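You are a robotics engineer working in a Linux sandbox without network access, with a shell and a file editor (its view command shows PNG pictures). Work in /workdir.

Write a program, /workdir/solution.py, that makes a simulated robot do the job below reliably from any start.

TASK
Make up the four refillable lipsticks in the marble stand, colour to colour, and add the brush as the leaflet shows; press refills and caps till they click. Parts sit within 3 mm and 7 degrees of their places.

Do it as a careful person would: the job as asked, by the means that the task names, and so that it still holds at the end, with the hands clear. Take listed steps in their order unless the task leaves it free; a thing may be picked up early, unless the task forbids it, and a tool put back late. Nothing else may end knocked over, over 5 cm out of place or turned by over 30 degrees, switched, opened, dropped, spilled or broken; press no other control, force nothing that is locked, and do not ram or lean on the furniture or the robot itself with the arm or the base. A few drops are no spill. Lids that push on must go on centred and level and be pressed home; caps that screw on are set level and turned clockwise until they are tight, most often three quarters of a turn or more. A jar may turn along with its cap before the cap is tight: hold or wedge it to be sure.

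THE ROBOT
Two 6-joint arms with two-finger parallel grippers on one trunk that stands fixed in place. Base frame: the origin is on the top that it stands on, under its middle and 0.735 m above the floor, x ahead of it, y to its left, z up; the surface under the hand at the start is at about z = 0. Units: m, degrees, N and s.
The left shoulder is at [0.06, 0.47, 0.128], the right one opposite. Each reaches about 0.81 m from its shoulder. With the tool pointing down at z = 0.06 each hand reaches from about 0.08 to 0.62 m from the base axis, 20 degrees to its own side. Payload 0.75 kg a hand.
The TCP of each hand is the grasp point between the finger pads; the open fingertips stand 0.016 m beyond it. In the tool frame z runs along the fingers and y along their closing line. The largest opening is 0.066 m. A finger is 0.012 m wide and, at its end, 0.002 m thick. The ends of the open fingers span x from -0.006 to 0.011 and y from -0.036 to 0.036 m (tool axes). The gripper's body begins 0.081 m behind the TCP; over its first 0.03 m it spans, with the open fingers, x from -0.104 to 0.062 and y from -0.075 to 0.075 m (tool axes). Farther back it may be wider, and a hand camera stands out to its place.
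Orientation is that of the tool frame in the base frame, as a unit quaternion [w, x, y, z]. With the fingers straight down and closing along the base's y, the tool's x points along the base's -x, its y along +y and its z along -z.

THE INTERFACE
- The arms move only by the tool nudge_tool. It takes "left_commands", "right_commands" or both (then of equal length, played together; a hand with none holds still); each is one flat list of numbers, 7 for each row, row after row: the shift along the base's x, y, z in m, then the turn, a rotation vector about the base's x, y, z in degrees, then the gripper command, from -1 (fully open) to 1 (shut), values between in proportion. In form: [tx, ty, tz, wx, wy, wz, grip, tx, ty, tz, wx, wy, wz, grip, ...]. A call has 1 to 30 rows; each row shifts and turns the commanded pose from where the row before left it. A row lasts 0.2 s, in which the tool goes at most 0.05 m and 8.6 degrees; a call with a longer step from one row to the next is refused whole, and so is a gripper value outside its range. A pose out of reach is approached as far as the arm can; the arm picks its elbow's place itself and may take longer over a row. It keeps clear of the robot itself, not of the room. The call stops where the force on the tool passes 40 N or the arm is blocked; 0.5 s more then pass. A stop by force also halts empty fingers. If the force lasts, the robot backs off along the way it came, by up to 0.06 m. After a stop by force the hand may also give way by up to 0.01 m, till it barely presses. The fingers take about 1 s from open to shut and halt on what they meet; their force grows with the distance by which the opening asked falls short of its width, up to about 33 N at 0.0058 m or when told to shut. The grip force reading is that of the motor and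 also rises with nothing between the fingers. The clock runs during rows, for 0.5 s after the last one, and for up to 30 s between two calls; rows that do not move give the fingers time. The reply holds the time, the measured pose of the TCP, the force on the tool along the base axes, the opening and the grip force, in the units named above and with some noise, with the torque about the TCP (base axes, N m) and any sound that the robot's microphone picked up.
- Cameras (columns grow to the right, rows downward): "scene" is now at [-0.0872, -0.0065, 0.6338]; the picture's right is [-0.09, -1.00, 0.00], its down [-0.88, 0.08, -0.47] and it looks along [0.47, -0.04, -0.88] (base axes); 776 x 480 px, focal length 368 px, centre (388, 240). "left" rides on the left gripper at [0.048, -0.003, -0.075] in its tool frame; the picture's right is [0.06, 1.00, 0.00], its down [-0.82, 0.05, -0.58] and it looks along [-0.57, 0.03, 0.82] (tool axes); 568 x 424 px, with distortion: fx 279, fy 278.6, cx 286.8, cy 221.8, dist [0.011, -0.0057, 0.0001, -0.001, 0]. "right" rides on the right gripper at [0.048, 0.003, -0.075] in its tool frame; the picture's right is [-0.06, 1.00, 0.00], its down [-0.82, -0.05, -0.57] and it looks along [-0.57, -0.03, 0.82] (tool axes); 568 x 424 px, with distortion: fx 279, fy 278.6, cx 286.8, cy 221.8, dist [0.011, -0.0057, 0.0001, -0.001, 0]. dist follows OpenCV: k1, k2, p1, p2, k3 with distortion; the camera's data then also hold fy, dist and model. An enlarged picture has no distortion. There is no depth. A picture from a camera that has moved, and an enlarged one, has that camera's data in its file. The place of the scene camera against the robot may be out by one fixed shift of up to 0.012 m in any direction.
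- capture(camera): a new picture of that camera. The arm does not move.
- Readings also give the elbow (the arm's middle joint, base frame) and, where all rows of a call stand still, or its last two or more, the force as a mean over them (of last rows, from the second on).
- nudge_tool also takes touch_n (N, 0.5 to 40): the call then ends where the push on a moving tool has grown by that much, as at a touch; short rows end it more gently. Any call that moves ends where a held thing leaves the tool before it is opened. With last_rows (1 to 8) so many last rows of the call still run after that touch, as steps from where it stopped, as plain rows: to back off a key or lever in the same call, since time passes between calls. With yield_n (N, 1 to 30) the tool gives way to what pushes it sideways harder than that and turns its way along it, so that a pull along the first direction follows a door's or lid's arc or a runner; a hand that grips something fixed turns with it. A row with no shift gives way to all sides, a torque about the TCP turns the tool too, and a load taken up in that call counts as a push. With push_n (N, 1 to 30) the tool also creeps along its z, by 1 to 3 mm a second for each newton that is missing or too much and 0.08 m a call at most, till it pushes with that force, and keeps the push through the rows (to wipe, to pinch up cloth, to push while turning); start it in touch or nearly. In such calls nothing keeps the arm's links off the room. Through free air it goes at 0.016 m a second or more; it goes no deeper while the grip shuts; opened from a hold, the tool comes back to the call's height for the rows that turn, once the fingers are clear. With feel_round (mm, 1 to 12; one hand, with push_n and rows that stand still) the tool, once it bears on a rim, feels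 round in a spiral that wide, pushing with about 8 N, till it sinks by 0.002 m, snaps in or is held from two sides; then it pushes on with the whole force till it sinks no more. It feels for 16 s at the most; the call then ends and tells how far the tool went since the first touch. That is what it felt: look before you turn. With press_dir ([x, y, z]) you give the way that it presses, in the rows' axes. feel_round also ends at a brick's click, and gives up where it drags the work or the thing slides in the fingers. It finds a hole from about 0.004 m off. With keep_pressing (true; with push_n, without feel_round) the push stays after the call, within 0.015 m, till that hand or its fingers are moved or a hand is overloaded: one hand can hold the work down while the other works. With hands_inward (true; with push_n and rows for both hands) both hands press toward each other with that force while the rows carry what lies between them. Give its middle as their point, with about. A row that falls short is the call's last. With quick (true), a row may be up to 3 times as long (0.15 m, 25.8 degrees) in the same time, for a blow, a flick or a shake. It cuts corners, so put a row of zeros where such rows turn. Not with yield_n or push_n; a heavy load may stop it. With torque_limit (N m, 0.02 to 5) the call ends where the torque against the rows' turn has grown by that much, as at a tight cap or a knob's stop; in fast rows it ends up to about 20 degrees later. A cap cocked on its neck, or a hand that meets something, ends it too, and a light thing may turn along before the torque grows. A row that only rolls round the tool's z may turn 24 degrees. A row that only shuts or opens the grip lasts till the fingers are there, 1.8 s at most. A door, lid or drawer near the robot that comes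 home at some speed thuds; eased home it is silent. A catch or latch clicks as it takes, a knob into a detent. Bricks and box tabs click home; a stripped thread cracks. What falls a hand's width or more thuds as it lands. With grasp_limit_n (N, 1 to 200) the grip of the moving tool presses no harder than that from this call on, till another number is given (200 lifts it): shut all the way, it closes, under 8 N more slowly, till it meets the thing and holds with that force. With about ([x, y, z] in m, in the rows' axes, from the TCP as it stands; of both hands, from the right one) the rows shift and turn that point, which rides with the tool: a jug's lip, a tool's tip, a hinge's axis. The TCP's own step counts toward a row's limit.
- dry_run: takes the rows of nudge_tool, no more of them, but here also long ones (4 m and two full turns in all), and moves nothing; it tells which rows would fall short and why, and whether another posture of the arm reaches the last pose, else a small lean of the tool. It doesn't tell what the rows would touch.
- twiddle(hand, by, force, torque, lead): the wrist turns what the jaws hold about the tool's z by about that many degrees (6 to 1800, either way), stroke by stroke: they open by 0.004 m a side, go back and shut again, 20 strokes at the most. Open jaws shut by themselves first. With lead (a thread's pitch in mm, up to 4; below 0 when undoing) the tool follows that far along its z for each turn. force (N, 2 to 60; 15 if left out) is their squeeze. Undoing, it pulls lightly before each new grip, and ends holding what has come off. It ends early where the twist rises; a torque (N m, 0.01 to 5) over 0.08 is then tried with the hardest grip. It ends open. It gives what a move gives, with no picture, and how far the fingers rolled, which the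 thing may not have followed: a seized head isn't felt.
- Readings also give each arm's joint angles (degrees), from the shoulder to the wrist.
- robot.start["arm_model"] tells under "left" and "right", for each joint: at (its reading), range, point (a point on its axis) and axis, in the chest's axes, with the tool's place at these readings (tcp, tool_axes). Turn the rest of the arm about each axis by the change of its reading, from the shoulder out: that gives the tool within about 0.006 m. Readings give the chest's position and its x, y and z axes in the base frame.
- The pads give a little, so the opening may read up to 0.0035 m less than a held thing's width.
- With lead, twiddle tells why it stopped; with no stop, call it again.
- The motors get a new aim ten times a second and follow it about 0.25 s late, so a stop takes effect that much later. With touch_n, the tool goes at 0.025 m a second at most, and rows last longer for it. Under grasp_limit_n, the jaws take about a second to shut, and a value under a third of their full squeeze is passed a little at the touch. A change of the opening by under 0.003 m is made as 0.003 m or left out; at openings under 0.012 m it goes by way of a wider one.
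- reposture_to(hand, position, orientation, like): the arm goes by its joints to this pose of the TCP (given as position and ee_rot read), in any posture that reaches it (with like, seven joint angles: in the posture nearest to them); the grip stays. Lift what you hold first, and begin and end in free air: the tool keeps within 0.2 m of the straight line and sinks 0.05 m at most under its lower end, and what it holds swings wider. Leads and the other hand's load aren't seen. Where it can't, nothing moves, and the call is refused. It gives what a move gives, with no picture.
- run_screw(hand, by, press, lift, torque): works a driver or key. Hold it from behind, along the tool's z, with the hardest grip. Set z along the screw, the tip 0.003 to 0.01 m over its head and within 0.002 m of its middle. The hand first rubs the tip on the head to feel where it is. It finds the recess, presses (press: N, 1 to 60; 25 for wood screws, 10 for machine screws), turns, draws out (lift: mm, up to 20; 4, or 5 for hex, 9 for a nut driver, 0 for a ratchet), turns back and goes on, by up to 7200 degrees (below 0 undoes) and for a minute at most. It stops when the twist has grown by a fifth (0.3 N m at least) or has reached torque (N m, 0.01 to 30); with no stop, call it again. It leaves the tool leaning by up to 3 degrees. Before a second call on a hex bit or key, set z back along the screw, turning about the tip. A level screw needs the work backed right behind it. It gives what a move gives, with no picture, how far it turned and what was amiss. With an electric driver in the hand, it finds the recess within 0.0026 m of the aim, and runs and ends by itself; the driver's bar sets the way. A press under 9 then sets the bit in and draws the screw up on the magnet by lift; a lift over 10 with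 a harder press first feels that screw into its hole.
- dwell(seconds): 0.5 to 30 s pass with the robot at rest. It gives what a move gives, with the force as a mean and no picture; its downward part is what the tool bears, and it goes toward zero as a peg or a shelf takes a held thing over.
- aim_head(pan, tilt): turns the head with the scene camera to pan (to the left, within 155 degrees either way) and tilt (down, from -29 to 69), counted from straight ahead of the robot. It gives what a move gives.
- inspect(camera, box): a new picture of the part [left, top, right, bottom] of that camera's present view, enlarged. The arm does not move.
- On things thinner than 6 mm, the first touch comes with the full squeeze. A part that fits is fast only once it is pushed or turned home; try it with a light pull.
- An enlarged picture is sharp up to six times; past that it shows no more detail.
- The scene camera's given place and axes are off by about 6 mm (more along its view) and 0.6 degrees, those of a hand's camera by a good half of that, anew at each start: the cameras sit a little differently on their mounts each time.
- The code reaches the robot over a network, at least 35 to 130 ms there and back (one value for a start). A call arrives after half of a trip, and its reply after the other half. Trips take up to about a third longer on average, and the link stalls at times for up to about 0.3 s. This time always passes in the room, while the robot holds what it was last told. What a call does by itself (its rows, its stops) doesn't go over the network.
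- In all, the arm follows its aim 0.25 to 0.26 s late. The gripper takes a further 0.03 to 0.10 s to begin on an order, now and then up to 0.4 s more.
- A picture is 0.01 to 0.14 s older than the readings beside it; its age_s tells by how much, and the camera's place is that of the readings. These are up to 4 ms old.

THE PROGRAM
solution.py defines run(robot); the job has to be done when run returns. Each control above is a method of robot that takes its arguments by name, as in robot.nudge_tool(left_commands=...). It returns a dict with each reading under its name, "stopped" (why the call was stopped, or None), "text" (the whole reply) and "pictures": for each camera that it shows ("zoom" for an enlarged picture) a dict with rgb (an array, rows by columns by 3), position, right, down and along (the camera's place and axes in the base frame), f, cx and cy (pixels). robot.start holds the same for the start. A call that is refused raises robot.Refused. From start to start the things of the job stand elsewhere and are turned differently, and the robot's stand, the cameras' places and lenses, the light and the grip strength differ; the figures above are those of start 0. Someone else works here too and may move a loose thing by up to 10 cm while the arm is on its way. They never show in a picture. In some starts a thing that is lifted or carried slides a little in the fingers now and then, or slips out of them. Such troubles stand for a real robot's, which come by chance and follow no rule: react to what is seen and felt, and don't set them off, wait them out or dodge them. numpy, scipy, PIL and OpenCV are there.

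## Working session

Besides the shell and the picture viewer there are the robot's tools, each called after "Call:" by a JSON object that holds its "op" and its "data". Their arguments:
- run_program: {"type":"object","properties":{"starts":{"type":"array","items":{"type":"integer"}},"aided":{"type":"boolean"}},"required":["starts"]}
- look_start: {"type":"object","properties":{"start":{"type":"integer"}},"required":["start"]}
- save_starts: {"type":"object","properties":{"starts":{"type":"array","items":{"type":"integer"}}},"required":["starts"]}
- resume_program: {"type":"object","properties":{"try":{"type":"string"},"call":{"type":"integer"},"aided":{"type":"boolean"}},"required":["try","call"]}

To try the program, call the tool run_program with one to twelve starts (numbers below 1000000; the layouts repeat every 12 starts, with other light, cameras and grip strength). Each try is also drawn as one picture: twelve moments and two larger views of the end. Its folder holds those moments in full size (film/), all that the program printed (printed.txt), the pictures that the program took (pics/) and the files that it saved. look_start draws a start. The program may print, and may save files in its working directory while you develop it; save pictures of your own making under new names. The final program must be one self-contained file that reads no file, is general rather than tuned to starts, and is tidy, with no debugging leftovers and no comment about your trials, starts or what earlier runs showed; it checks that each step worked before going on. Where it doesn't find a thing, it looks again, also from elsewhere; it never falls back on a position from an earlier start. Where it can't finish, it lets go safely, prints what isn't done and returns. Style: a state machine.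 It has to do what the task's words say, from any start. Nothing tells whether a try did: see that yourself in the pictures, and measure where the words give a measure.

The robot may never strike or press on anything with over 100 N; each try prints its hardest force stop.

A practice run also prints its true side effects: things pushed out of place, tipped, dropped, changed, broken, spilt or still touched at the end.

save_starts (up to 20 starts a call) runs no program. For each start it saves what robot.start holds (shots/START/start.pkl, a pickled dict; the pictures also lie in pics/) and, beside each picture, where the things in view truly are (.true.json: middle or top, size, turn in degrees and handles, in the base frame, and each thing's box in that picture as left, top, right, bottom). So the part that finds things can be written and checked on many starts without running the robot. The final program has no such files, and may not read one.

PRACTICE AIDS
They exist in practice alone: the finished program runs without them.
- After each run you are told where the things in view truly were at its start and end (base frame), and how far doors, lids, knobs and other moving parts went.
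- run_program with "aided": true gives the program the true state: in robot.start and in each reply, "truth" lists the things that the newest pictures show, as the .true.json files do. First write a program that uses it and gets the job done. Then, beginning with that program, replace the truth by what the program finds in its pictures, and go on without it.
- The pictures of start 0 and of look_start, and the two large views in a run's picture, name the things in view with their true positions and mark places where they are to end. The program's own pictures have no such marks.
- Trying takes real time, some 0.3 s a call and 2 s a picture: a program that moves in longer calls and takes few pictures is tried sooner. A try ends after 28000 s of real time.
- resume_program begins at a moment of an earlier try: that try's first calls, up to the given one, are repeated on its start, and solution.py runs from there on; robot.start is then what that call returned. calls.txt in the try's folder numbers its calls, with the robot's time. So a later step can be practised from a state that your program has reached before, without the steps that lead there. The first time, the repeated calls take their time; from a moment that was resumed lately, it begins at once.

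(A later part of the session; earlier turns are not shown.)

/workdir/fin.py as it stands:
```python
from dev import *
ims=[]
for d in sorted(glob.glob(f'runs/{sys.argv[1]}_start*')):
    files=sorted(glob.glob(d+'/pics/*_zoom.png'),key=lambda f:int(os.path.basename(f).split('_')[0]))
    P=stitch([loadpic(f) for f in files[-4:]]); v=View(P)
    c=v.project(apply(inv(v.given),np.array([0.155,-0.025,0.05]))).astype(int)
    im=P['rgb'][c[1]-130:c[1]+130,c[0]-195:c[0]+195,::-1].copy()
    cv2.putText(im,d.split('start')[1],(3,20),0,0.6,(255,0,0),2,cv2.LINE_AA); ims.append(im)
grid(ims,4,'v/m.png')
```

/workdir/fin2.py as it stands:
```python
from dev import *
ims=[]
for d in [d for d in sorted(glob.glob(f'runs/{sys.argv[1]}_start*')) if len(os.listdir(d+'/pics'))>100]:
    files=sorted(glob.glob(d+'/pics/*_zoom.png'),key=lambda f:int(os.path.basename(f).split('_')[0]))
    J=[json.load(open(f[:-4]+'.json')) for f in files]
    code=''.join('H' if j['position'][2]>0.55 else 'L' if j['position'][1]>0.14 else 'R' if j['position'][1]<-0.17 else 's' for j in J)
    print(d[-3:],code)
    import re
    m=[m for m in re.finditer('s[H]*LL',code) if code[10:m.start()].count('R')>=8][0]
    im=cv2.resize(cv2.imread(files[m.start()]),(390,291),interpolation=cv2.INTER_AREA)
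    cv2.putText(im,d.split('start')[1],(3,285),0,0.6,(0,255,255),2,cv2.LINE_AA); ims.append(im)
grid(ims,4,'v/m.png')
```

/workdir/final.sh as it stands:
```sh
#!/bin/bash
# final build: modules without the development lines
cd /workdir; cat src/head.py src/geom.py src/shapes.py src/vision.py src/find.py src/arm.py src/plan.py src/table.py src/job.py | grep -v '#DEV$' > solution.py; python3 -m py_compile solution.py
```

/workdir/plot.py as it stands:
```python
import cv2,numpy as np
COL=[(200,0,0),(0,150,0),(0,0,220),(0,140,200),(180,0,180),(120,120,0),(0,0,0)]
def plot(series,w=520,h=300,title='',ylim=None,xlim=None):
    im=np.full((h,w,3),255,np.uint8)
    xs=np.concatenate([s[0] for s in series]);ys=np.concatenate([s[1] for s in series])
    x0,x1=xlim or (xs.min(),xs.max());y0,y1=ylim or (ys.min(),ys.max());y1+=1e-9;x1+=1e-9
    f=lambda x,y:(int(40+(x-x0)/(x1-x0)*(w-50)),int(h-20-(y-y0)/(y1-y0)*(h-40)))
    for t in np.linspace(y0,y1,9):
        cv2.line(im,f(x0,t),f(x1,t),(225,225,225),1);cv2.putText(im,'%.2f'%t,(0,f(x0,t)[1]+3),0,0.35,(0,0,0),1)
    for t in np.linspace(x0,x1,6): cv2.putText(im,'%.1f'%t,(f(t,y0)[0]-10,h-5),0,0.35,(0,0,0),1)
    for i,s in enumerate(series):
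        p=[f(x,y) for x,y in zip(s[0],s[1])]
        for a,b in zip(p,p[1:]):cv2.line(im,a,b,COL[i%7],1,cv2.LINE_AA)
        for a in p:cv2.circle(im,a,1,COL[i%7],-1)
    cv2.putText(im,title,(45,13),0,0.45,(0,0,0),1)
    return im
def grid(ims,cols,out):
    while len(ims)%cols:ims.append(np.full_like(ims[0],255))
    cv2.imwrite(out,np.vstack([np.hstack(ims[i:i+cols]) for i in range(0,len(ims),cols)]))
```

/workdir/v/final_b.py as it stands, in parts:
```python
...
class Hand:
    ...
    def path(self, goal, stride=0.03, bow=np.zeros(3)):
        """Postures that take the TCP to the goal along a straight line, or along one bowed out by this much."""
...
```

```bash
cd /workdir && ./final.sh && python3 lint.py && cp solution.py v/final_c.py && rm -rf v/src_c && cp -r src v/src_c && diff v/final_b.py solution.py; grep -c "log(" solution.py; grep -n "log(" solution.py
```

```text
defs used once: []
unused edges {'eye'}
top unused []
297c297,298
< WHITES = ((1, 1, 1), (0.95, 1, 1.05), (1.05, 1, 0.95))        # tried on a camera whose colour cast isn't known yet
---
> # colours of white, from bluish to yellowish, that are tried on a camera whose cast isn't known yet
> WHITES = [(1 - cast, 1, 1 + cast) for cast in (0, 0.05, -0.05, 0.1, -0.1, 0.15, -0.15)]
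1044c1045
<         leans = ((0, -7, 7, -14, 14) if tilt < 25 else (0, -14, 14, -28, 28, 43) if tilt < 60
---
>         leans = ((0, -7, 7, -14) if tilt < 25 else (0, -14, 14, -28, 28, 43) if tilt < 60
1
518:    bright = cv2.GaussianBlur(np.log(view.image.mean(2) + 15), (0, 0), 2)
```

Call:
{"op": "run_program", "data": {"starts": [5000,5001,5002,5003,5004,5005,5006,5007,5008,5009,5010,5011], "aided": false}}

```text
start 5000: the program ran to its end; ended at 845 s after 541 calls; force stops 0; side effects: none; picture: runs/038_start5000/film.png
truly, at the start (base frame, m): marble stand middle [0.168, -0.028, 0.013], turned -104.0 degrees; lipstick case middle [0.018, 0.299, 0.019], turned -93.0 degrees; lipstick case middle [0.075, 0.202, 0.019], turned -93.0 degrees; lipstick case middle [0.012, 0.214, 0.019], turned -93.0 degrees; lipstick case middle [0.078, 0.29, 0.019], turned -93.0 degrees; short lip brush middle [0.213, -0.269, 0.017], turned 1.0 degrees; lipstick refill middle [0.134, -0.236, 0.032], turned -89.0 degrees; refill case cap middle [0.193, 0.198, 0.028], turned -93.0 degrees; lipstick refill middle [0.049, -0.238, 0.032], turned -39.0 degrees; refill case cap middle [0.14, 0.293, 0.028], turned -93.0 degrees; lipstick refill middle [0.15, -0.306, 0.032], turned 11.0 degrees; refill case cap middle [0.202, 0.283, 0.028], turned -93.0 degrees; lipstick refill middle [0.065, -0.307, 0.032], turned 61.0 degrees; refill case cap middle [0.133, 0.207, 0.028], turned -93.0 degrees; refill leaflet middle [0.456, -0.031, 0.133], turned -108.0 degrees; refill tray middle [0.124, -0.271, 0.009], turned -89.0 degrees
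truly, at the end (base frame, m): marble stand middle [0.168, -0.028, 0.013], turned -104.0 degrees; lipstick case middle [0.196, 0.063, 0.029], turned -95.0 degrees; lipstick case middle [0.185, 0.015, 0.029], turned -33.0 degrees; lipstick case middle [0.173, -0.033, 0.029], turned -106.0 degrees; lipstick case middle [0.161, -0.082, 0.029], turned -44.0 degrees; short lip brush middle [0.15, -0.127, 0.069], turned -147.0 degrees; refill case cap middle [0.196, 0.063, 0.068], turned -130.0 degrees; refill case cap middle [0.185, 0.015, 0.068], turned -82.0 degrees; refill case cap middle [0.173, -0.033, 0.068], turned -89.0 degrees; refill case cap middle [0.161, -0.082, 0.068], turned -83.0 degrees; refill tray middle [0.124, -0.273, 0.009], turned -89.0 degrees; case tray middle [0.106, 0.249, 0.008], turned -93.0 degrees; refill leaflet middle [0.456, -0.031, 0.133], turned -108.0 degrees
align: the part has left the fingers
All four lipsticks are made up and the brush is in place.

start 5001: the program ran to its end; ended at 753 s after 523 calls; force stops 0; side effects: none; picture: runs/038_start5001/film.png
truly, at the start (base frame, m): marble stand middle [0.13, -0.029, 0.013], turned -80.0 degrees; lipstick case middle [0.021, 0.272, 0.019], turned -86.0 degrees; lipstick case middle [0.09, 0.184, 0.019], turned -86.0 degrees; lipstick case middle [0.025, 0.187, 0.019], turned -86.0 degrees; lipstick case middle [0.081, 0.272, 0.019], turned -86.0 degrees; short lip brush middle [0.182, -0.273, 0.017], turned -3.0 degrees; lipstick refill middle [0.105, -0.236, 0.032], turned -93.0 degrees; refill case cap middle [0.207, 0.195, 0.028], turned -86.0 degrees; lipstick refill middle [0.02, -0.232, 0.032], turned -43.0 degrees; refill case cap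 middle [0.142, 0.282, 0.028], turned -86.0 degrees; lipstick refill middle [0.117, -0.306, 0.032], turned 7.0 degrees; refill case cap middle [0.205, 0.281, 0.028], turned -86.0 degrees; lipstick refill middle [0.032, -0.302, 0.032], turned 57.0 degrees; refill case cap middle [0.147, 0.196, 0.028], turned -86.0 degrees; refill leaflet middle [0.442, -0.077, 0.133], turned -81.0 degrees; case tray middle [0.114, 0.234, 0.008], turned -86.0 degrees
truly, at the end (base frame, m): marble stand middle [0.13, -0.029, 0.013], turned -80.0 degrees; lipstick case middle [0.12, 0.066, 0.029], turned -80.0 degrees; lipstick case middle [0.129, 0.017, 0.029], turned -80.0 degrees; lipstick case middle [0.137, -0.031, 0.029], turned -80.0 degrees; lipstick case middle [0.145, -0.08, 0.029], turned -80.0 degrees; short lip brush middle [0.153, -0.126, 0.069], turned -94.0 degrees; refill case cap middle [0.12, 0.066, 0.068], turned -104.0 degrees; refill case cap middle [0.129, 0.017, 0.068], turned -49.0 degrees; refill case cap middle [0.137, -0.031, 0.068], turned -74.0 degrees; refill case cap middle [0.145, -0.08, 0.068], turned -127.0 degrees; refill tray middle [0.097, -0.27, 0.009], turned -93.0 degrees; case tray middle [0.114, 0.234, 0.008], turned -86.0 degrees; refill leaflet middle [0.442, -0.077, 0.133], turned -81.0 degrees
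All four lipsticks are made up and the brush is in place.

start 5002: the program ran to its end; ended at 732 s after 507 calls; force stops 0; side effects: none; picture: runs/038_start5002/film.png
truly, at the start (base frame, m): marble stand middle [0.119, -0.029, 0.013], turned -85.0 degrees; lipstick case middle [0.006, 0.289, 0.019], turned -89.0 degrees; lipstick case middle [0.069, 0.197, 0.019], turned -89.0 degrees; lipstick case middle [0.005, 0.204, 0.019], turned -89.0 degrees; lipstick case middle [0.066, 0.285, 0.019], turned -89.0 degrees; short lip brush middle [0.172, -0.265, 0.017], turned 2.0 degrees; lipstick refill middle [0.091, -0.233, 0.032], turned -88.0 degrees; refill case cap middle [0.187, 0.2, 0.028], turned -89.0 degrees; lipstick refill middle [0.006, -0.237, 0.032], turned -38.0 degrees; refill case cap middle [0.128, 0.292, 0.028], turned -89.0 degrees; lipstick refill middle [0.109, -0.303, 0.032], turned 12.0 degrees; refill case cap middle [0.19, 0.286, 0.028], turned -89.0 degrees; lipstick refill middle [0.024, -0.306, 0.032], turned 62.0 degrees; refill case cap middle [0.127, 0.206, 0.028], turned -89.0 degrees; refill leaflet middle [0.392, -0.032, 0.133], turned -102.0 degrees; refill tray middle [0.083, -0.269, 0.009], turned -88.0 degrees
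truly, at the end (base frame, m): marble stand middle [0.119, -0.029, 0.013], turned -85.0 degrees; lipstick case middle [0.117, 0.067, 0.029], turned -86.0 degrees; lipstick case middle [0.121, 0.018, 0.029], turned -124.0 degrees; lipstick case middle [0.125, -0.032, 0.029], turned -86.0 degrees; lipstick case middle [0.129, -0.082, 0.029], turned -59.0 degrees; short lip brush middle [0.132, -0.127, 0.069], turned -146.0 degrees; refill case cap middle [0.117, 0.067, 0.068], turned -111.0 degrees; refill case cap middle [0.121, 0.018, 0.068], turned -59.0 degrees; refill case cap middle [0.125, -0.032, 0.068], turned -79.0 degrees; refill case cap middle [0.129, -0.082, 0.068], turned -140.0 degrees; refill tray middle [0.084, -0.269, 0.009], turned -88.0 degrees; case tray middle [0.097, 0.245, 0.008], turned -89.0 degrees; refill leaflet middle [0.392, -0.032, 0.133], turned -102.0 degrees
All four lipsticks are made up and the brush is in place.

start 5003: the program ran to its end; ended at 689 s after 502 calls; force stops 0; side effects: none; picture: runs/038_start5003/film.png
truly, at the start (base frame, m): marble stand middle [0.139, -0.016, 0.013], turned -74.0 degrees; lipstick case middle [0.023, 0.297, 0.019], turned -94.0 degrees; lipstick case middle [0.078, 0.199, 0.019], turned -94.0 degrees; lipstick case middle [0.014, 0.212, 0.019], turned -94.0 degrees; lipstick case middle [0.082, 0.287, 0.019], turned -94.0 degrees; short lip brush middle [0.199, -0.283, 0.017], turned -8.0 degrees; lipstick refill middle [0.126, -0.238, 0.032], turned -98.0 degrees; refill case cap middle [0.195, 0.193, 0.028], turned -94.0 degrees; lipstick refill middle [0.042, -0.226, 0.032], turned -48.0 degrees; refill case cap middle [0.144, 0.289, 0.028], turned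 -94.0 degrees; lipstick refill middle [0.131, -0.309, 0.032], turned 2.0 degrees; refill case cap middle [0.206, 0.278, 0.028], turned -94.0 degrees; lipstick refill middle [0.047, -0.297, 0.032], turned 52.0 degrees; refill case cap middle [0.136, 0.203, 0.028], turned -94.0 degrees; refill leaflet middle [0.402, -0.092, 0.133], turned -86.0 degrees; refill tray middle [0.111, -0.271, 0.009], turned -98.0 degrees
truly, at the end (base frame, m): marble stand middle [0.139, -0.016, 0.013], turned -74.0 degrees; lipstick case middle [0.119, 0.078, 0.029], turned -75.0 degrees; lipstick case middle [0.132, 0.03, 0.029], turned -94.0 degrees; lipstick case middle [0.146, -0.018, 0.029], turned -84.0 degrees; lipstick case middle [0.159, -0.066, 0.029], turned -104.0 degrees; short lip brush middle [0.173, -0.11, 0.069], turned -89.0 degrees; refill case cap middle [0.119, 0.078, 0.068], turned -119.0 degrees; refill case cap middle [0.132, 0.03, 0.068], turned -107.0 degrees; refill case cap middle [0.146, -0.018, 0.068], turned -88.0 degrees; refill case cap middle [0.159, -0.066, 0.068], turned -151.0 degrees; refill tray middle [0.112, -0.271, 0.009], turned -98.0 degrees; case tray middle [0.109, 0.245, 0.008], turned -94.0 degrees; refill leaflet middle [0.402, -0.092, 0.133], turned -86.0 degrees
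All four lipsticks are made up and the brush is in place.

start 5004: the program ran to its end; ended at 734 s after 521 calls; force stops 0; side effects: none; picture: runs/038_start5004/film.png
truly, at the start (base frame, m): marble stand middle [0.15, -0.011, 0.013], turned -98.0 degrees; lipstick case middle [0.058, 0.287, 0.019], turned -88.0 degrees; lipstick case middle [0.123, 0.197, 0.019], turned -88.0 degrees; lipstick case middle [0.059, 0.202, 0.019], turned -88.0 degrees; lipstick case middle [0.118, 0.284, 0.019], turned -88.0 degrees; short lip brush middle [0.225, -0.282, 0.017], turned -10.0 degrees; lipstick refill middle [0.154, -0.234, 0.032], turned -100.0 degrees; refill case cap middle [0.241, 0.203, 0.028], turned -88.0 degrees; lipstick refill middle [0.07, -0.219, 0.032], turned -50.0 degrees; refill case cap middle [0.18, 0.293, 0.028], turned -88.0 degrees; lipstick refill middle [0.156, -0.306, 0.032], turned 0.0 degrees; refill case cap middle [0.242, 0.289, 0.028], turned -88.0 degrees; lipstick refill middle [0.072, -0.29, 0.032], turned 50.0 degrees; refill case cap middle [0.181, 0.207, 0.028], turned -88.0 degrees; refill leaflet middle [0.523, 0.021, 0.133], turned -94.0 degrees; refill tray middle [0.138, -0.267, 0.009], turned -100.0 degrees
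truly, at the end (base frame, m): marble stand middle [0.15, -0.011, 0.013], turned -98.0 degrees; lipstick case middle [0.17, 0.083, 0.029], turned -90.0 degrees; lipstick case middle [0.162, 0.034, 0.029], turned -115.0 degrees; lipstick case middle [0.155, -0.016, 0.029], turned -78.0 degrees; lipstick case middle [0.147, -0.065, 0.029], turned -99.0 degrees; short lip brush middle [0.141, -0.111, 0.069], turned -157.0 degrees; refill case cap middle [0.17, 0.083, 0.068], turned -129.0 degrees; refill case cap middle [0.162, 0.034, 0.068], turned -91.0 degrees; refill case cap middle [0.155, -0.016, 0.068], turned -101.0 degrees; refill case cap middle [0.147, -0.065, 0.068], turned -80.0 degrees; refill tray middle [0.138, -0.268, 0.009], turned -100.0 degrees; case tray middle [0.15, 0.246, 0.008], turned -88.0 degrees
All four lipsticks are made up and the brush is in place.

start 5005: the program ran to its end; ended at 719 s after 504 calls; force stops 0; side effects: none; picture: runs/038_start5005/film.png
truly, at the start (base frame, m): marble stand middle [0.143, -0.025, 0.013], turned -112.0 degrees; lipstick case middle [0.064, 0.285, 0.019], turned -87.0 degrees; lipstick case middle [0.13, 0.195, 0.019], turned -87.0 degrees; lipstick case middle [0.066, 0.2, 0.019], turned -87.0 degrees; lipstick case middle [0.124, 0.283, 0.019], turned -87.0 degrees; short lip brush middle [0.245, -0.285, 0.017], turned -4.0 degrees; lipstick refill middle [0.169, -0.246, 0.032], turned -94.0 degrees; refill case cap middle [0.248, 0.202, 0.028], turned -87.0 degrees; lipstick refill middle [0.084, -0.24, 0.032], turned -44.0 degrees; refill case cap middle [0.186, 0.291, 0.028], turned -87.0 degrees; lipstick refill middle [0.179, -0.317, 0.032], turned 6.0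 degrees; refill case cap middle [0.248, 0.288, 0.028], turned -87.0 degrees; lipstick refill middle [0.094, -0.311, 0.032], turned 56.0 degrees; refill case cap middle [0.188, 0.205, 0.028], turned -87.0 degrees; refill leaflet middle [0.493, -0.083, 0.133], turned -85.0 degrees; case tray middle [0.156, 0.244, 0.008], turned -87.0 degrees
truly, at the end (base frame, m): marble stand middle [0.143, -0.025, 0.013], turned -112.0 degrees; lipstick case middle [0.184, 0.063, 0.029], turned -111.0 degrees; lipstick case middle [0.166, 0.016, 0.029], turned -57.0 degrees; lipstick case middle [0.147, -0.03, 0.029], turned -51.0 degrees; lipstick case middle [0.128, -0.076, 0.029], turned -52.0 degrees; short lip brush middle [0.11, -0.119, 0.069], turned -155.0 degrees; refill case cap middle [0.184, 0.063, 0.068], turned -147.0 degrees; refill case cap middle [0.166, 0.016, 0.068], turned -88.0 degrees; refill case cap middle [0.147, -0.03, 0.068], turned -112.0 degrees; refill case cap middle [0.128, -0.076, 0.068], turned -124.0 degrees; refill tray middle [0.157, -0.28, 0.009], turned -94.0 degrees; case tray middle [0.156, 0.244, 0.008], turned -87.0 degrees; refill leaflet middle [0.493, -0.083, 0.133], turned -85.0 degrees
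All four lipsticks are made up and the brush is in place.

start 5006: the program ran to its end; ended at 713 s after 501 calls; force stops 0; side effects: none; picture: runs/038_start5006/film.png
truly, at the start (base frame, m): marble stand middle [0.158, -0.024, 0.013], turned -105.0 degrees; lipstick case middle [0.022, 0.267, 0.019], turned -90.0 degrees; lipstick case middle [0.084, 0.174, 0.019], turned -90.0 degrees; lipstick case middle [0.02, 0.183, 0.019], turned -90.0 degrees; lipstick case middle [0.082, 0.262, 0.019], turned -90.0 degrees; short lip brush middle [0.168, -0.276, 0.017], turned 0.0 degrees; lipstick refill middle [0.089, -0.243, 0.032], turned -90.0 degrees; refill case cap middle [0.202, 0.176, 0.028], turned -90.0 degrees; lipstick refill middle [0.004, -0.243, 0.032], turned -40.0 degrees; refill case cap middle [0.144, 0.268, 0.028], turned -90.0 degrees; lipstick refill middle [0.104, -0.313, 0.032], turned 10.0 degrees; refill case cap middle [0.206, 0.262, 0.028], turned -90.0 degrees; lipstick refill middle [0.019, -0.313, 0.032], turned 60.0 degrees; refill case cap middle [0.142, 0.182, 0.028], turned -90.0 degrees; refill leaflet middle [0.395, -0.034, 0.133], turned -86.0 degrees; case tray middle [0.112, 0.222, 0.008], turned -90.0 degrees
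truly, at the end (base frame, m): marble stand middle [0.158, -0.024, 0.013], turned -105.0 degrees; lipstick case middle [0.188, 0.067, 0.029], turned -91.0 degrees; lipstick case middle [0.175, 0.019, 0.029], turned -49.0 degrees; lipstick case middle [0.162, -0.03, 0.029], turned -67.0 degrees; lipstick case middle [0.15, -0.078, 0.029], turned -59.0 degrees; short lip brush middle [0.138, -0.123, 0.069], turned -149.0 degrees; refill case cap middle [0.188, 0.067, 0.068], turned -126.0 degrees; refill case cap middle [0.175, 0.019, 0.068], turned -82.0 degrees; refill case cap middle [0.162, -0.03, 0.068], turned -99.0 degrees; refill case cap middle [0.15, -0.078, 0.068], turned -90.0 degrees; refill tray middle [0.079, -0.278, 0.009], turned -90.0 degrees; case tray middle [0.112, 0.222, 0.008], turned -90.0 degrees; refill leaflet middle [0.395, -0.034, 0.133], turned -86.0 degrees
All four lipsticks are made up and the brush is in place.

start 5007: the program ran to its end; ended at 778 s after 544 calls; force stops 0; side effects: none; picture: runs/038_start5007/film.png
truly, at the start (base frame, m): marble stand middle [0.131, -0.011, 0.013], turned -87.0 degrees; lipstick case middle [0.022, 0.31, 0.019], turned -95.0 degrees; lipstick case middle [0.075, 0.211, 0.019], turned -95.0 degrees; lipstick case middle [0.012, 0.225, 0.019], turned -95.0 degrees; lipstick case middle [0.081, 0.299, 0.019], turned -95.0 degrees; short lip brush middle [0.2, -0.271, 0.017], turned -8.0 degrees; lipstick refill middle [0.127, -0.227, 0.032], turned -98.0 degrees; refill case cap middle [0.192, 0.202, 0.028], turned -95.0 degrees; lipstick refill middle [0.042, -0.215, 0.032], turned -48.0 degrees; refill case cap middle [0.144, 0.299, 0.028], turned -95.0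 degrees; lipstick refill middle [0.132, -0.298, 0.032], turned 2.0 degrees; refill case cap middle [0.205, 0.287, 0.028], turned -95.0 degrees; lipstick refill middle [0.048, -0.286, 0.032], turned 52.0 degrees; refill case cap middle [0.133, 0.214, 0.028], turned -95.0 degrees; refill leaflet middle [0.467, -0.127, 0.133], turned -94.0 degrees; refill tray middle [0.112, -0.26, 0.009], turned -98.0 degrees
truly, at the end (base frame, m): marble stand middle [0.131, -0.01, 0.013], turned -87.0 degrees; lipstick case middle [0.133, 0.086, 0.029], turned -103.0 degrees; lipstick case middle [0.134, 0.036, 0.029], turned -99.0 degrees; lipstick case middle [0.137, -0.014, 0.029], turned -99.0 degrees; lipstick case middle [0.139, -0.064, 0.029], turned -92.0 degrees; short lip brush middle [0.142, -0.11, 0.069], turned -149.0 degrees; refill case cap middle [0.133, 0.086, 0.068], turned -126.0 degrees; refill case cap middle [0.134, 0.036, 0.068], turned -77.0 degrees; refill case cap middle [0.137, -0.014, 0.068], turned -92.0 degrees; refill case cap middle [0.139, -0.064, 0.068], turned -157.0 degrees; refill tray middle [0.114, -0.26, 0.009], turned -98.0 degrees; case tray middle [0.107, 0.256, 0.008], turned -95.0 degrees; refill leaflet middle [0.467, -0.127, 0.133], turned -94.0 degrees
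All four lipsticks are made up and the brush is in place.

start 5008: the program ran to its end; ended at 824 s after 557 calls; force stops 0; side effects: none; picture: runs/038_start5008/film.png
truly, at the start (base frame, m): marble stand middle [0.103, -0.028, 0.013], turned -89.0 degrees; lipstick case middle [0.032, 0.262, 0.019], turned -86.0 degrees; lipstick case middle [0.1, 0.173, 0.019], turned -86.0 degrees; lipstick case middle [0.036, 0.177, 0.019], turned -86.0 degrees; lipstick case middle [0.092, 0.261, 0.019], turned -86.0 degrees; short lip brush middle [0.193, -0.279, 0.017], turned -4.0 degrees; lipstick refill middle [0.117, -0.24, 0.032], turned -94.0 degrees; refill case cap middle [0.218, 0.184, 0.028], turned -86.0 degrees; lipstick refill middle [0.032, -0.234, 0.032], turned -44.0 degrees; refill case cap middle [0.153, 0.271, 0.028], turned -86.0 degrees; lipstick refill middle [0.127, -0.311, 0.032], turned 6.0 degrees; refill case cap middle [0.216, 0.27, 0.028], turned -86.0 degrees; lipstick refill middle [0.042, -0.304, 0.032], turned 56.0 degrees; refill case cap middle [0.157, 0.185, 0.028], turned -86.0 degrees; refill leaflet middle [0.436, 0.028, 0.133], turned -99.0 degrees; case tray middle [0.125, 0.223, 0.008], turned -86.0 degrees
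truly, at the end (base frame, m): marble stand middle [0.103, -0.027, 0.013], turned -89.0 degrees; lipstick case middle [0.107, 0.069, 0.029], turned -91.0 degrees; lipstick case middle [0.108, 0.019, 0.029], turned -17.0 degrees; lipstick case middle [0.109, -0.031, 0.029], turned -120.0 degrees; lipstick case middle [0.111, -0.081, 0.029], turned -89.0 degrees; short lip brush middle [0.111, -0.128, 0.069], turned -133.0 degrees; refill case cap middle [0.107, 0.069, 0.068], turned -113.0 degrees; refill case cap middle [0.108, 0.019, 0.068], turned -57.0 degrees; refill case cap middle [0.109, -0.031, 0.068], turned -86.0 degrees; refill case cap middle [0.111, -0.081, 0.068], turned -142.0 degrees; refill tray middle [0.104, -0.274, 0.009], turned -94.0 degrees; case tray middle [0.125, 0.223, 0.008], turned -86.0 degrees; refill leaflet middle [0.436, 0.028, 0.133], turned -99.0 degrees
All four lipsticks are made up and the brush is in place.

start 5009: the program ran to its end; ended at 753 s after 512 calls; force stops 0; side effects: none; picture: runs/038_start5009/film.png
truly, at the start (base frame, m): marble stand middle [0.163, -0.031, 0.013], turned -76.0 degrees; lipstick case middle [0.086, 0.264, 0.019], turned -91.0 degrees; lipstick case middle [0.147, 0.17, 0.019], turned -91.0 degrees; lipstick case middle [0.083, 0.179, 0.019], turned -91.0 degrees; lipstick case middle [0.146, 0.258, 0.019], turned -91.0 degrees; short lip brush middle [0.23, -0.276, 0.017], turned 0.0 degrees; lipstick refill middle [0.151, -0.242, 0.032], turned -90.0 degrees; refill case cap middle [0.265, 0.171, 0.028], turned -91.0 degrees; lipstick refill middle [0.066, -0.242, 0.032], turned -40.0 degrees; refill case cap middle [0.208, 0.264, 0.028], turned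 -91.0 degrees; lipstick refill middle [0.166, -0.312, 0.032], turned 10.0 degrees; refill case cap middle [0.27, 0.257, 0.028], turned -91.0 degrees; lipstick refill middle [0.081, -0.312, 0.032], turned 60.0 degrees; refill case cap middle [0.205, 0.178, 0.028], turned -91.0 degrees; refill leaflet middle [0.455, 0.007, 0.133], turned -89.0 degrees; refill tray middle [0.141, -0.277, 0.009], turned -90.0 degrees
truly, at the end (base frame, m): marble stand middle [0.163, -0.031, 0.013], turned -76.0 degrees; lipstick case middle [0.146, 0.063, 0.029], turned -99.0 degrees; lipstick case middle [0.157, 0.015, 0.029], turned -103.0 degrees; lipstick case middle [0.17, -0.034, 0.029], turned -93.0 degrees; lipstick case middle [0.182, -0.082, 0.029], turned -83.0 degrees; short lip brush middle [0.194, -0.127, 0.069], turned -91.0 degrees; refill case cap middle [0.146, 0.063, 0.068], turned -111.0 degrees; refill case cap middle [0.157, 0.015, 0.068], turned -74.0 degrees; refill case cap middle [0.17, -0.034, 0.068], turned -85.0 degrees; refill case cap middle [0.182, -0.082, 0.068], turned -82.0 degrees; refill tray middle [0.141, -0.278, 0.009], turned -90.0 degrees; case tray middle [0.176, 0.218, 0.008], turned -91.0 degrees
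All four lipsticks are made up and the brush is in place.

start 5010: the program ran to its end; ended at 733 s after 511 calls; force stops 0; side effects: none; picture: runs/038_start5010/film.png
truly, at the start (base frame, m): marble stand middle [0.161, -0.024, 0.013], turned -102.0 degrees; lipstick case middle [0.029, 0.27, 0.019], turned -90.0 degrees; lipstick case middle [0.091, 0.177, 0.019], turned -90.0 degrees; lipstick case middle [0.027, 0.185, 0.019], turned -90.0 degrees; lipstick case middle [0.089, 0.265, 0.019], turned -90.0 degrees; short lip brush middle [0.215, -0.281, 0.017], turned -3.0 degrees; lipstick refill middle [0.138, -0.242, 0.032], turned -93.0 degrees; refill case cap middle [0.209, 0.18, 0.028], turned -90.0 degrees; lipstick refill middle [0.054, -0.237, 0.032], turned -43.0 degrees; refill case cap middle [0.151, 0.271, 0.028], turned -90.0 degrees; lipstick refill middle [0.149, -0.313, 0.032], turned 7.0 degrees; refill case cap middle [0.213, 0.266, 0.028], turned -90.0 degrees; lipstick refill middle [0.065, -0.308, 0.032], turned 57.0 degrees; refill case cap middle [0.149, 0.185, 0.028], turned -90.0 degrees; refill leaflet middle [0.429, 0.018, 0.133], turned -104.0 degrees; refill tray middle [0.126, -0.277, 0.009], turned -93.0 degrees
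truly, at the end (base frame, m): marble stand middle [0.161, -0.024, 0.013], turned -102.0 degrees; lipstick case middle [0.187, 0.069, 0.029], turned -90.0 degrees; lipstick case middle [0.177, 0.021, 0.029], turned -46.0 degrees; lipstick case middle [0.167, -0.029, 0.029], turned -42.0 degrees; lipstick case middle [0.156, -0.077, 0.029], turned -104.0 degrees; short lip brush middle [0.146, -0.122, 0.069], turned -146.0 degrees; refill case cap middle [0.187, 0.069, 0.068], turned -121.0 degrees; refill case cap middle [0.177, 0.021, 0.068], turned -80.0 degrees; refill case cap middle [0.167, -0.029, 0.068], turned -84.0 degrees; refill case cap middle [0.156, -0.077, 0.068], turned -86.0 degrees; refill tray middle [0.125, -0.278, 0.009], turned -93.0 degrees; case tray middle [0.119, 0.225, 0.008], turned -90.0 degrees; refill leaflet middle [0.429, 0.018, 0.133], turned -104.0 degrees
All four lipsticks are made up and the brush is in place.

start 5011: the program ran to its end; ended at 738 s after 499 calls; force stops 0; side effects: none; picture: runs/038_start5011/film.png
truly, at the start (base frame, m): marble stand middle [0.15, -0.023, 0.013], turned -117.0 degrees; lipstick case middle [0.087, 0.287, 0.019], turned -92.0 degrees; lipstick case middle [0.146, 0.192, 0.019], turned -92.0 degrees; lipstick case middle [0.082, 0.202, 0.019], turned -92.0 degrees; lipstick case middle [0.147, 0.28, 0.019], turned -92.0 degrees; short lip brush middle [0.239, -0.274, 0.017], turned -3.0 degrees; lipstick refill middle [0.162, -0.236, 0.032], turned -93.0 degrees; refill case cap middle [0.264, 0.19, 0.028], turned -92.0 degrees; lipstick refill middle [0.077, -0.232, 0.032], turned -43.0 degrees; refill case cap middle [0.209, 0.284, 0.028], turned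 -92.0 degrees; lipstick refill middle [0.173, -0.307, 0.032], turned 7.0 degrees; refill case cap middle [0.271, 0.276, 0.028], turned -92.0 degrees; lipstick refill middle [0.088, -0.303, 0.032], turned 57.0 degrees; refill case cap middle [0.204, 0.198, 0.028], turned -92.0 degrees; refill leaflet middle [0.456, 0.022, 0.133], turned -87.0 degrees; refill tray middle [0.15, -0.27, 0.009], turned -93.0 degrees
truly, at the end (base frame, m): marble stand middle [0.15, -0.023, 0.013], turned -117.0 degrees; lipstick case middle [0.199, 0.06, 0.029], turned -123.0 degrees; lipstick case middle [0.177, 0.016, 0.029], turned -70.0 degrees; lipstick case middle [0.154, -0.028, 0.029], turned -57.0 degrees; lipstick case middle [0.131, -0.073, 0.029], turned -127.0 degrees; short lip brush middle [0.11, -0.115, 0.069], turned -160.0 degrees; refill case cap middle [0.199, 0.06, 0.068], turned -69.0 degrees; refill case cap middle [0.177, 0.016, 0.068], turned -119.0 degrees; refill case cap middle [0.154, -0.028, 0.068], turned -115.0 degrees; refill case cap middle [0.131, -0.073, 0.068], turned -68.0 degrees; refill tray middle [0.153, -0.269, 0.009], turned -92.0 degrees; case tray middle [0.175, 0.239, 0.008], turned -92.0 degrees
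All four lipsticks are made up and the brush is in place.
```

```bash
cd /workdir && python3 fin.py 038 && cp v/m.png v/m_end.png && python3 fin2.py 038 && cp v/m.png v/m_pre.png; cat > seq.py <<'EOF'
from dev import *
d=sys.argv[1]
files=sorted(glob.glob(d+'/pics/*_zoom.png'),key=lambda f:int(os.path.basename(f).split('_')[0]))
ims=[]
for i in map(int,sys.argv[2:]):
    im=cv2.resize(cv2.imread(files[i]),(390,291),interpolation=cv2.INTER_AREA)
    cv2.putText(im,'%d %s'%(i,os.path.basename(files[i])[:3]),(3,285),0,0.6,(0,255,255),2,cv2.LINE_AA); ims.append(im)
grid(ims,4,'v/seq.png')
EOF
```

```text
000 LRHHHHssLLLsssLLLsHHHHsssssssssssssLLLsssLLLsssRRRsssRRRsssRRRsssRRRsssLLLssLLLsssLLLsssLLLsssRRRssRHHHH
001 LRHHHHssLHHHHLLLLsssLLLsssLLLsssLLLsssRRRsssRRRsssRRRsssRRRsssLLLsssLLLsssLLLsssLLLsssRRRssssRRRHHHH
002 LRHHHHssLLLsssLLLsssLLLsssLLLsssRRRsssRRRsssRRRsssRRRsssLLLsssLLLsssLLLsssLLLsssRRRssRHHHH
003 LRHHHHssLLLssssLLLsssLLLsssLLLsssRRRsssRRRsssRRRsssRRRsssLLLsssLLLsssLLLsssLLLsssRRRssRHHHH
004 LRHHHHssLLLsssLLLsssLLLsssLLLsssRRRsssRRRsssRRRsssRRRsssLLLssLLLsssLLLsssLLLsssRRRsssHHHH
005 LRHHHHssLLLsssLLLsssLLLsssLLLsssRRRsssRRRsssRRRsssRRRsssLLLssLLLsssLLLssssLLLsssRRRsssRHHHH
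006 LRHHHHssLLLsssLLLsssLLLsssLLLsssRRRsssRRRsssRRRsssRRRsssLLLsssLLLsssLLLsssLLLsssRRRssRHHHH
007 LRHHHHssLLLsssLLLsssLLLsssLLLsssRRRsssRRRsssRRRsssRRRsssLLLssLLLsssLLLsssLLLsssRRRsssHHHH
008 LRHHHHssLLLsssLLLsssLLLsssLLLsssRRRsssRRRsssRRRsssRRRssssssLLLsssLLLsssLLLsssLLLsssRRRsssssRHHHH
009 LRHHHHssLLLsssLHHHHLLLLsssLLLsssLLLsssRRRsssRRRsssRRRsssRRRsssLLLssLLLsssLLLsssLLLsssRRRssRHHHH
010 LRHHHHssLLLsssLLLsssLLLsssLLLsssRRRsssRRRsssRRRsssRRRsssLLLssLLLsssLLLsssLLLsssRRRssRHHHH
011 LRHHHHssLLLsssLLLsssLHHHHLLLLsssLLLsssRRRsssRRRsssRRRsssRRRsssLLLssLLLsssLLLsssLLLsssRRRsssHHHH
```

View /workdir/v/m_end.png

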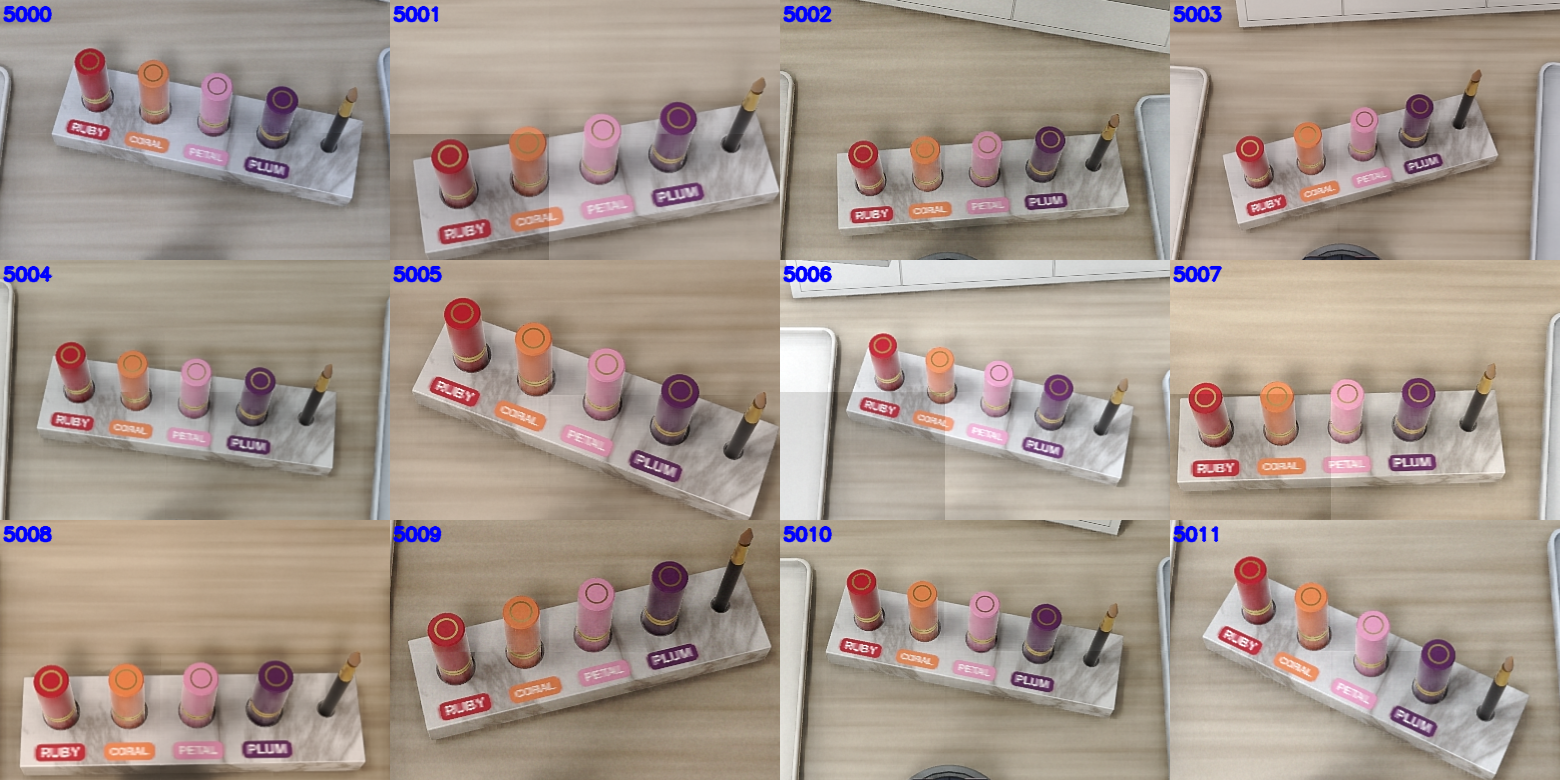

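View /workdir/v/m_pre.png

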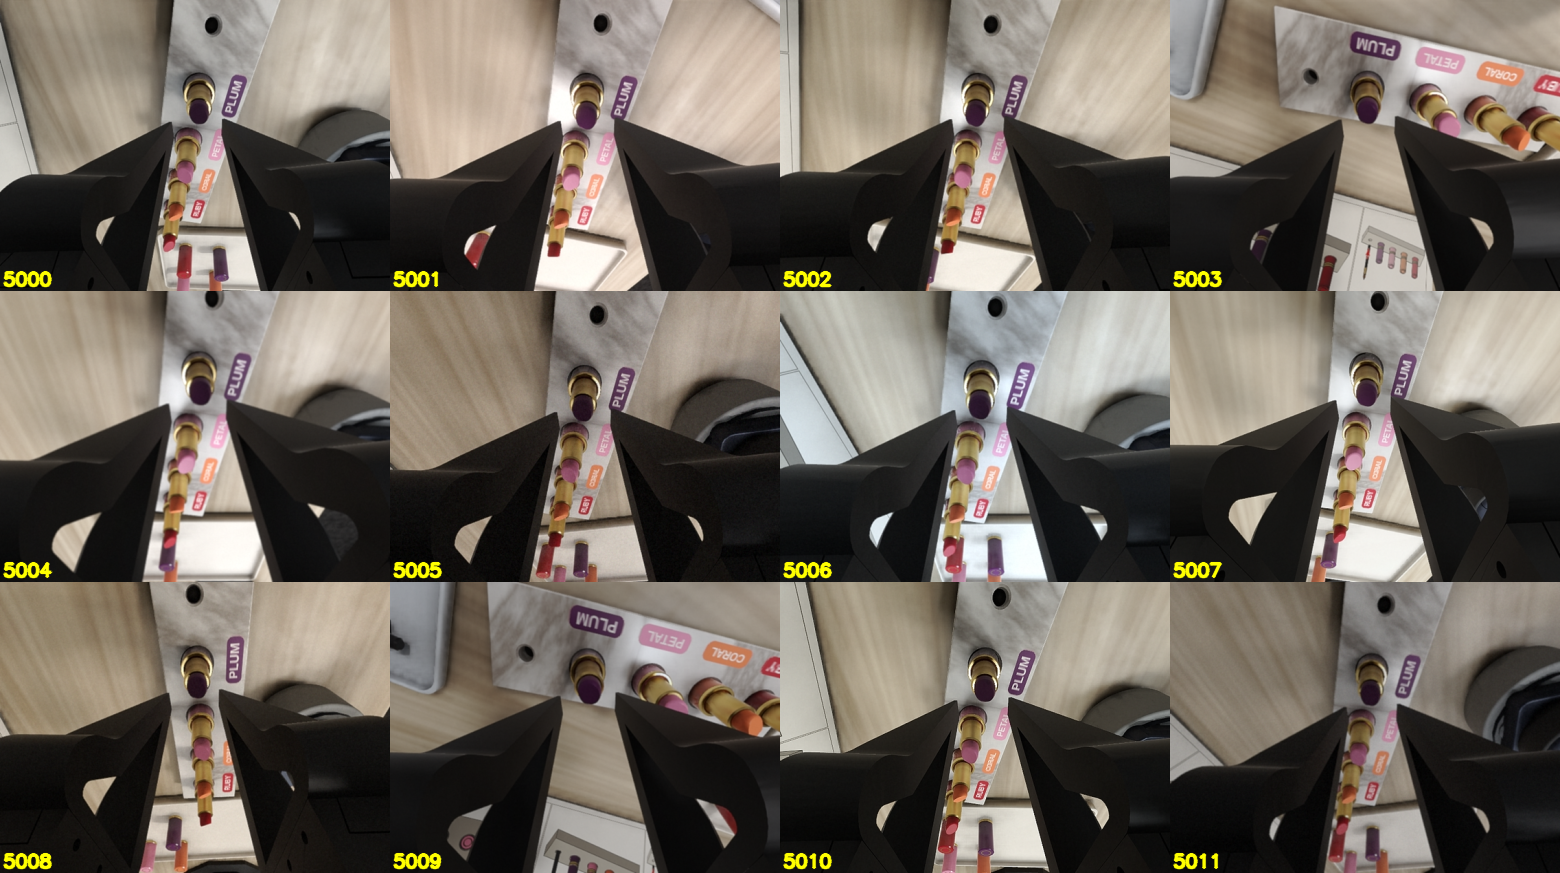

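```bash
cd /workdir && python3 seq.py runs/038_start5000 16 17 20 22 23 24 25 26 27 28 29 30 31 32 33 34 && cp v/seq.png v/s0.png; python3 seq.py runs/038_start5001 88 89 90 91 92 93 94 95 && cp v/seq.png v/s1.png; python3 seq.py runs/038_start5008 52 53 54 55 56 57 58 85 86 87 88 89 90 91 && cp v/seq.png v/s8.png; cmp solution.py v/final_c.py && echo same
```

```text
same
```

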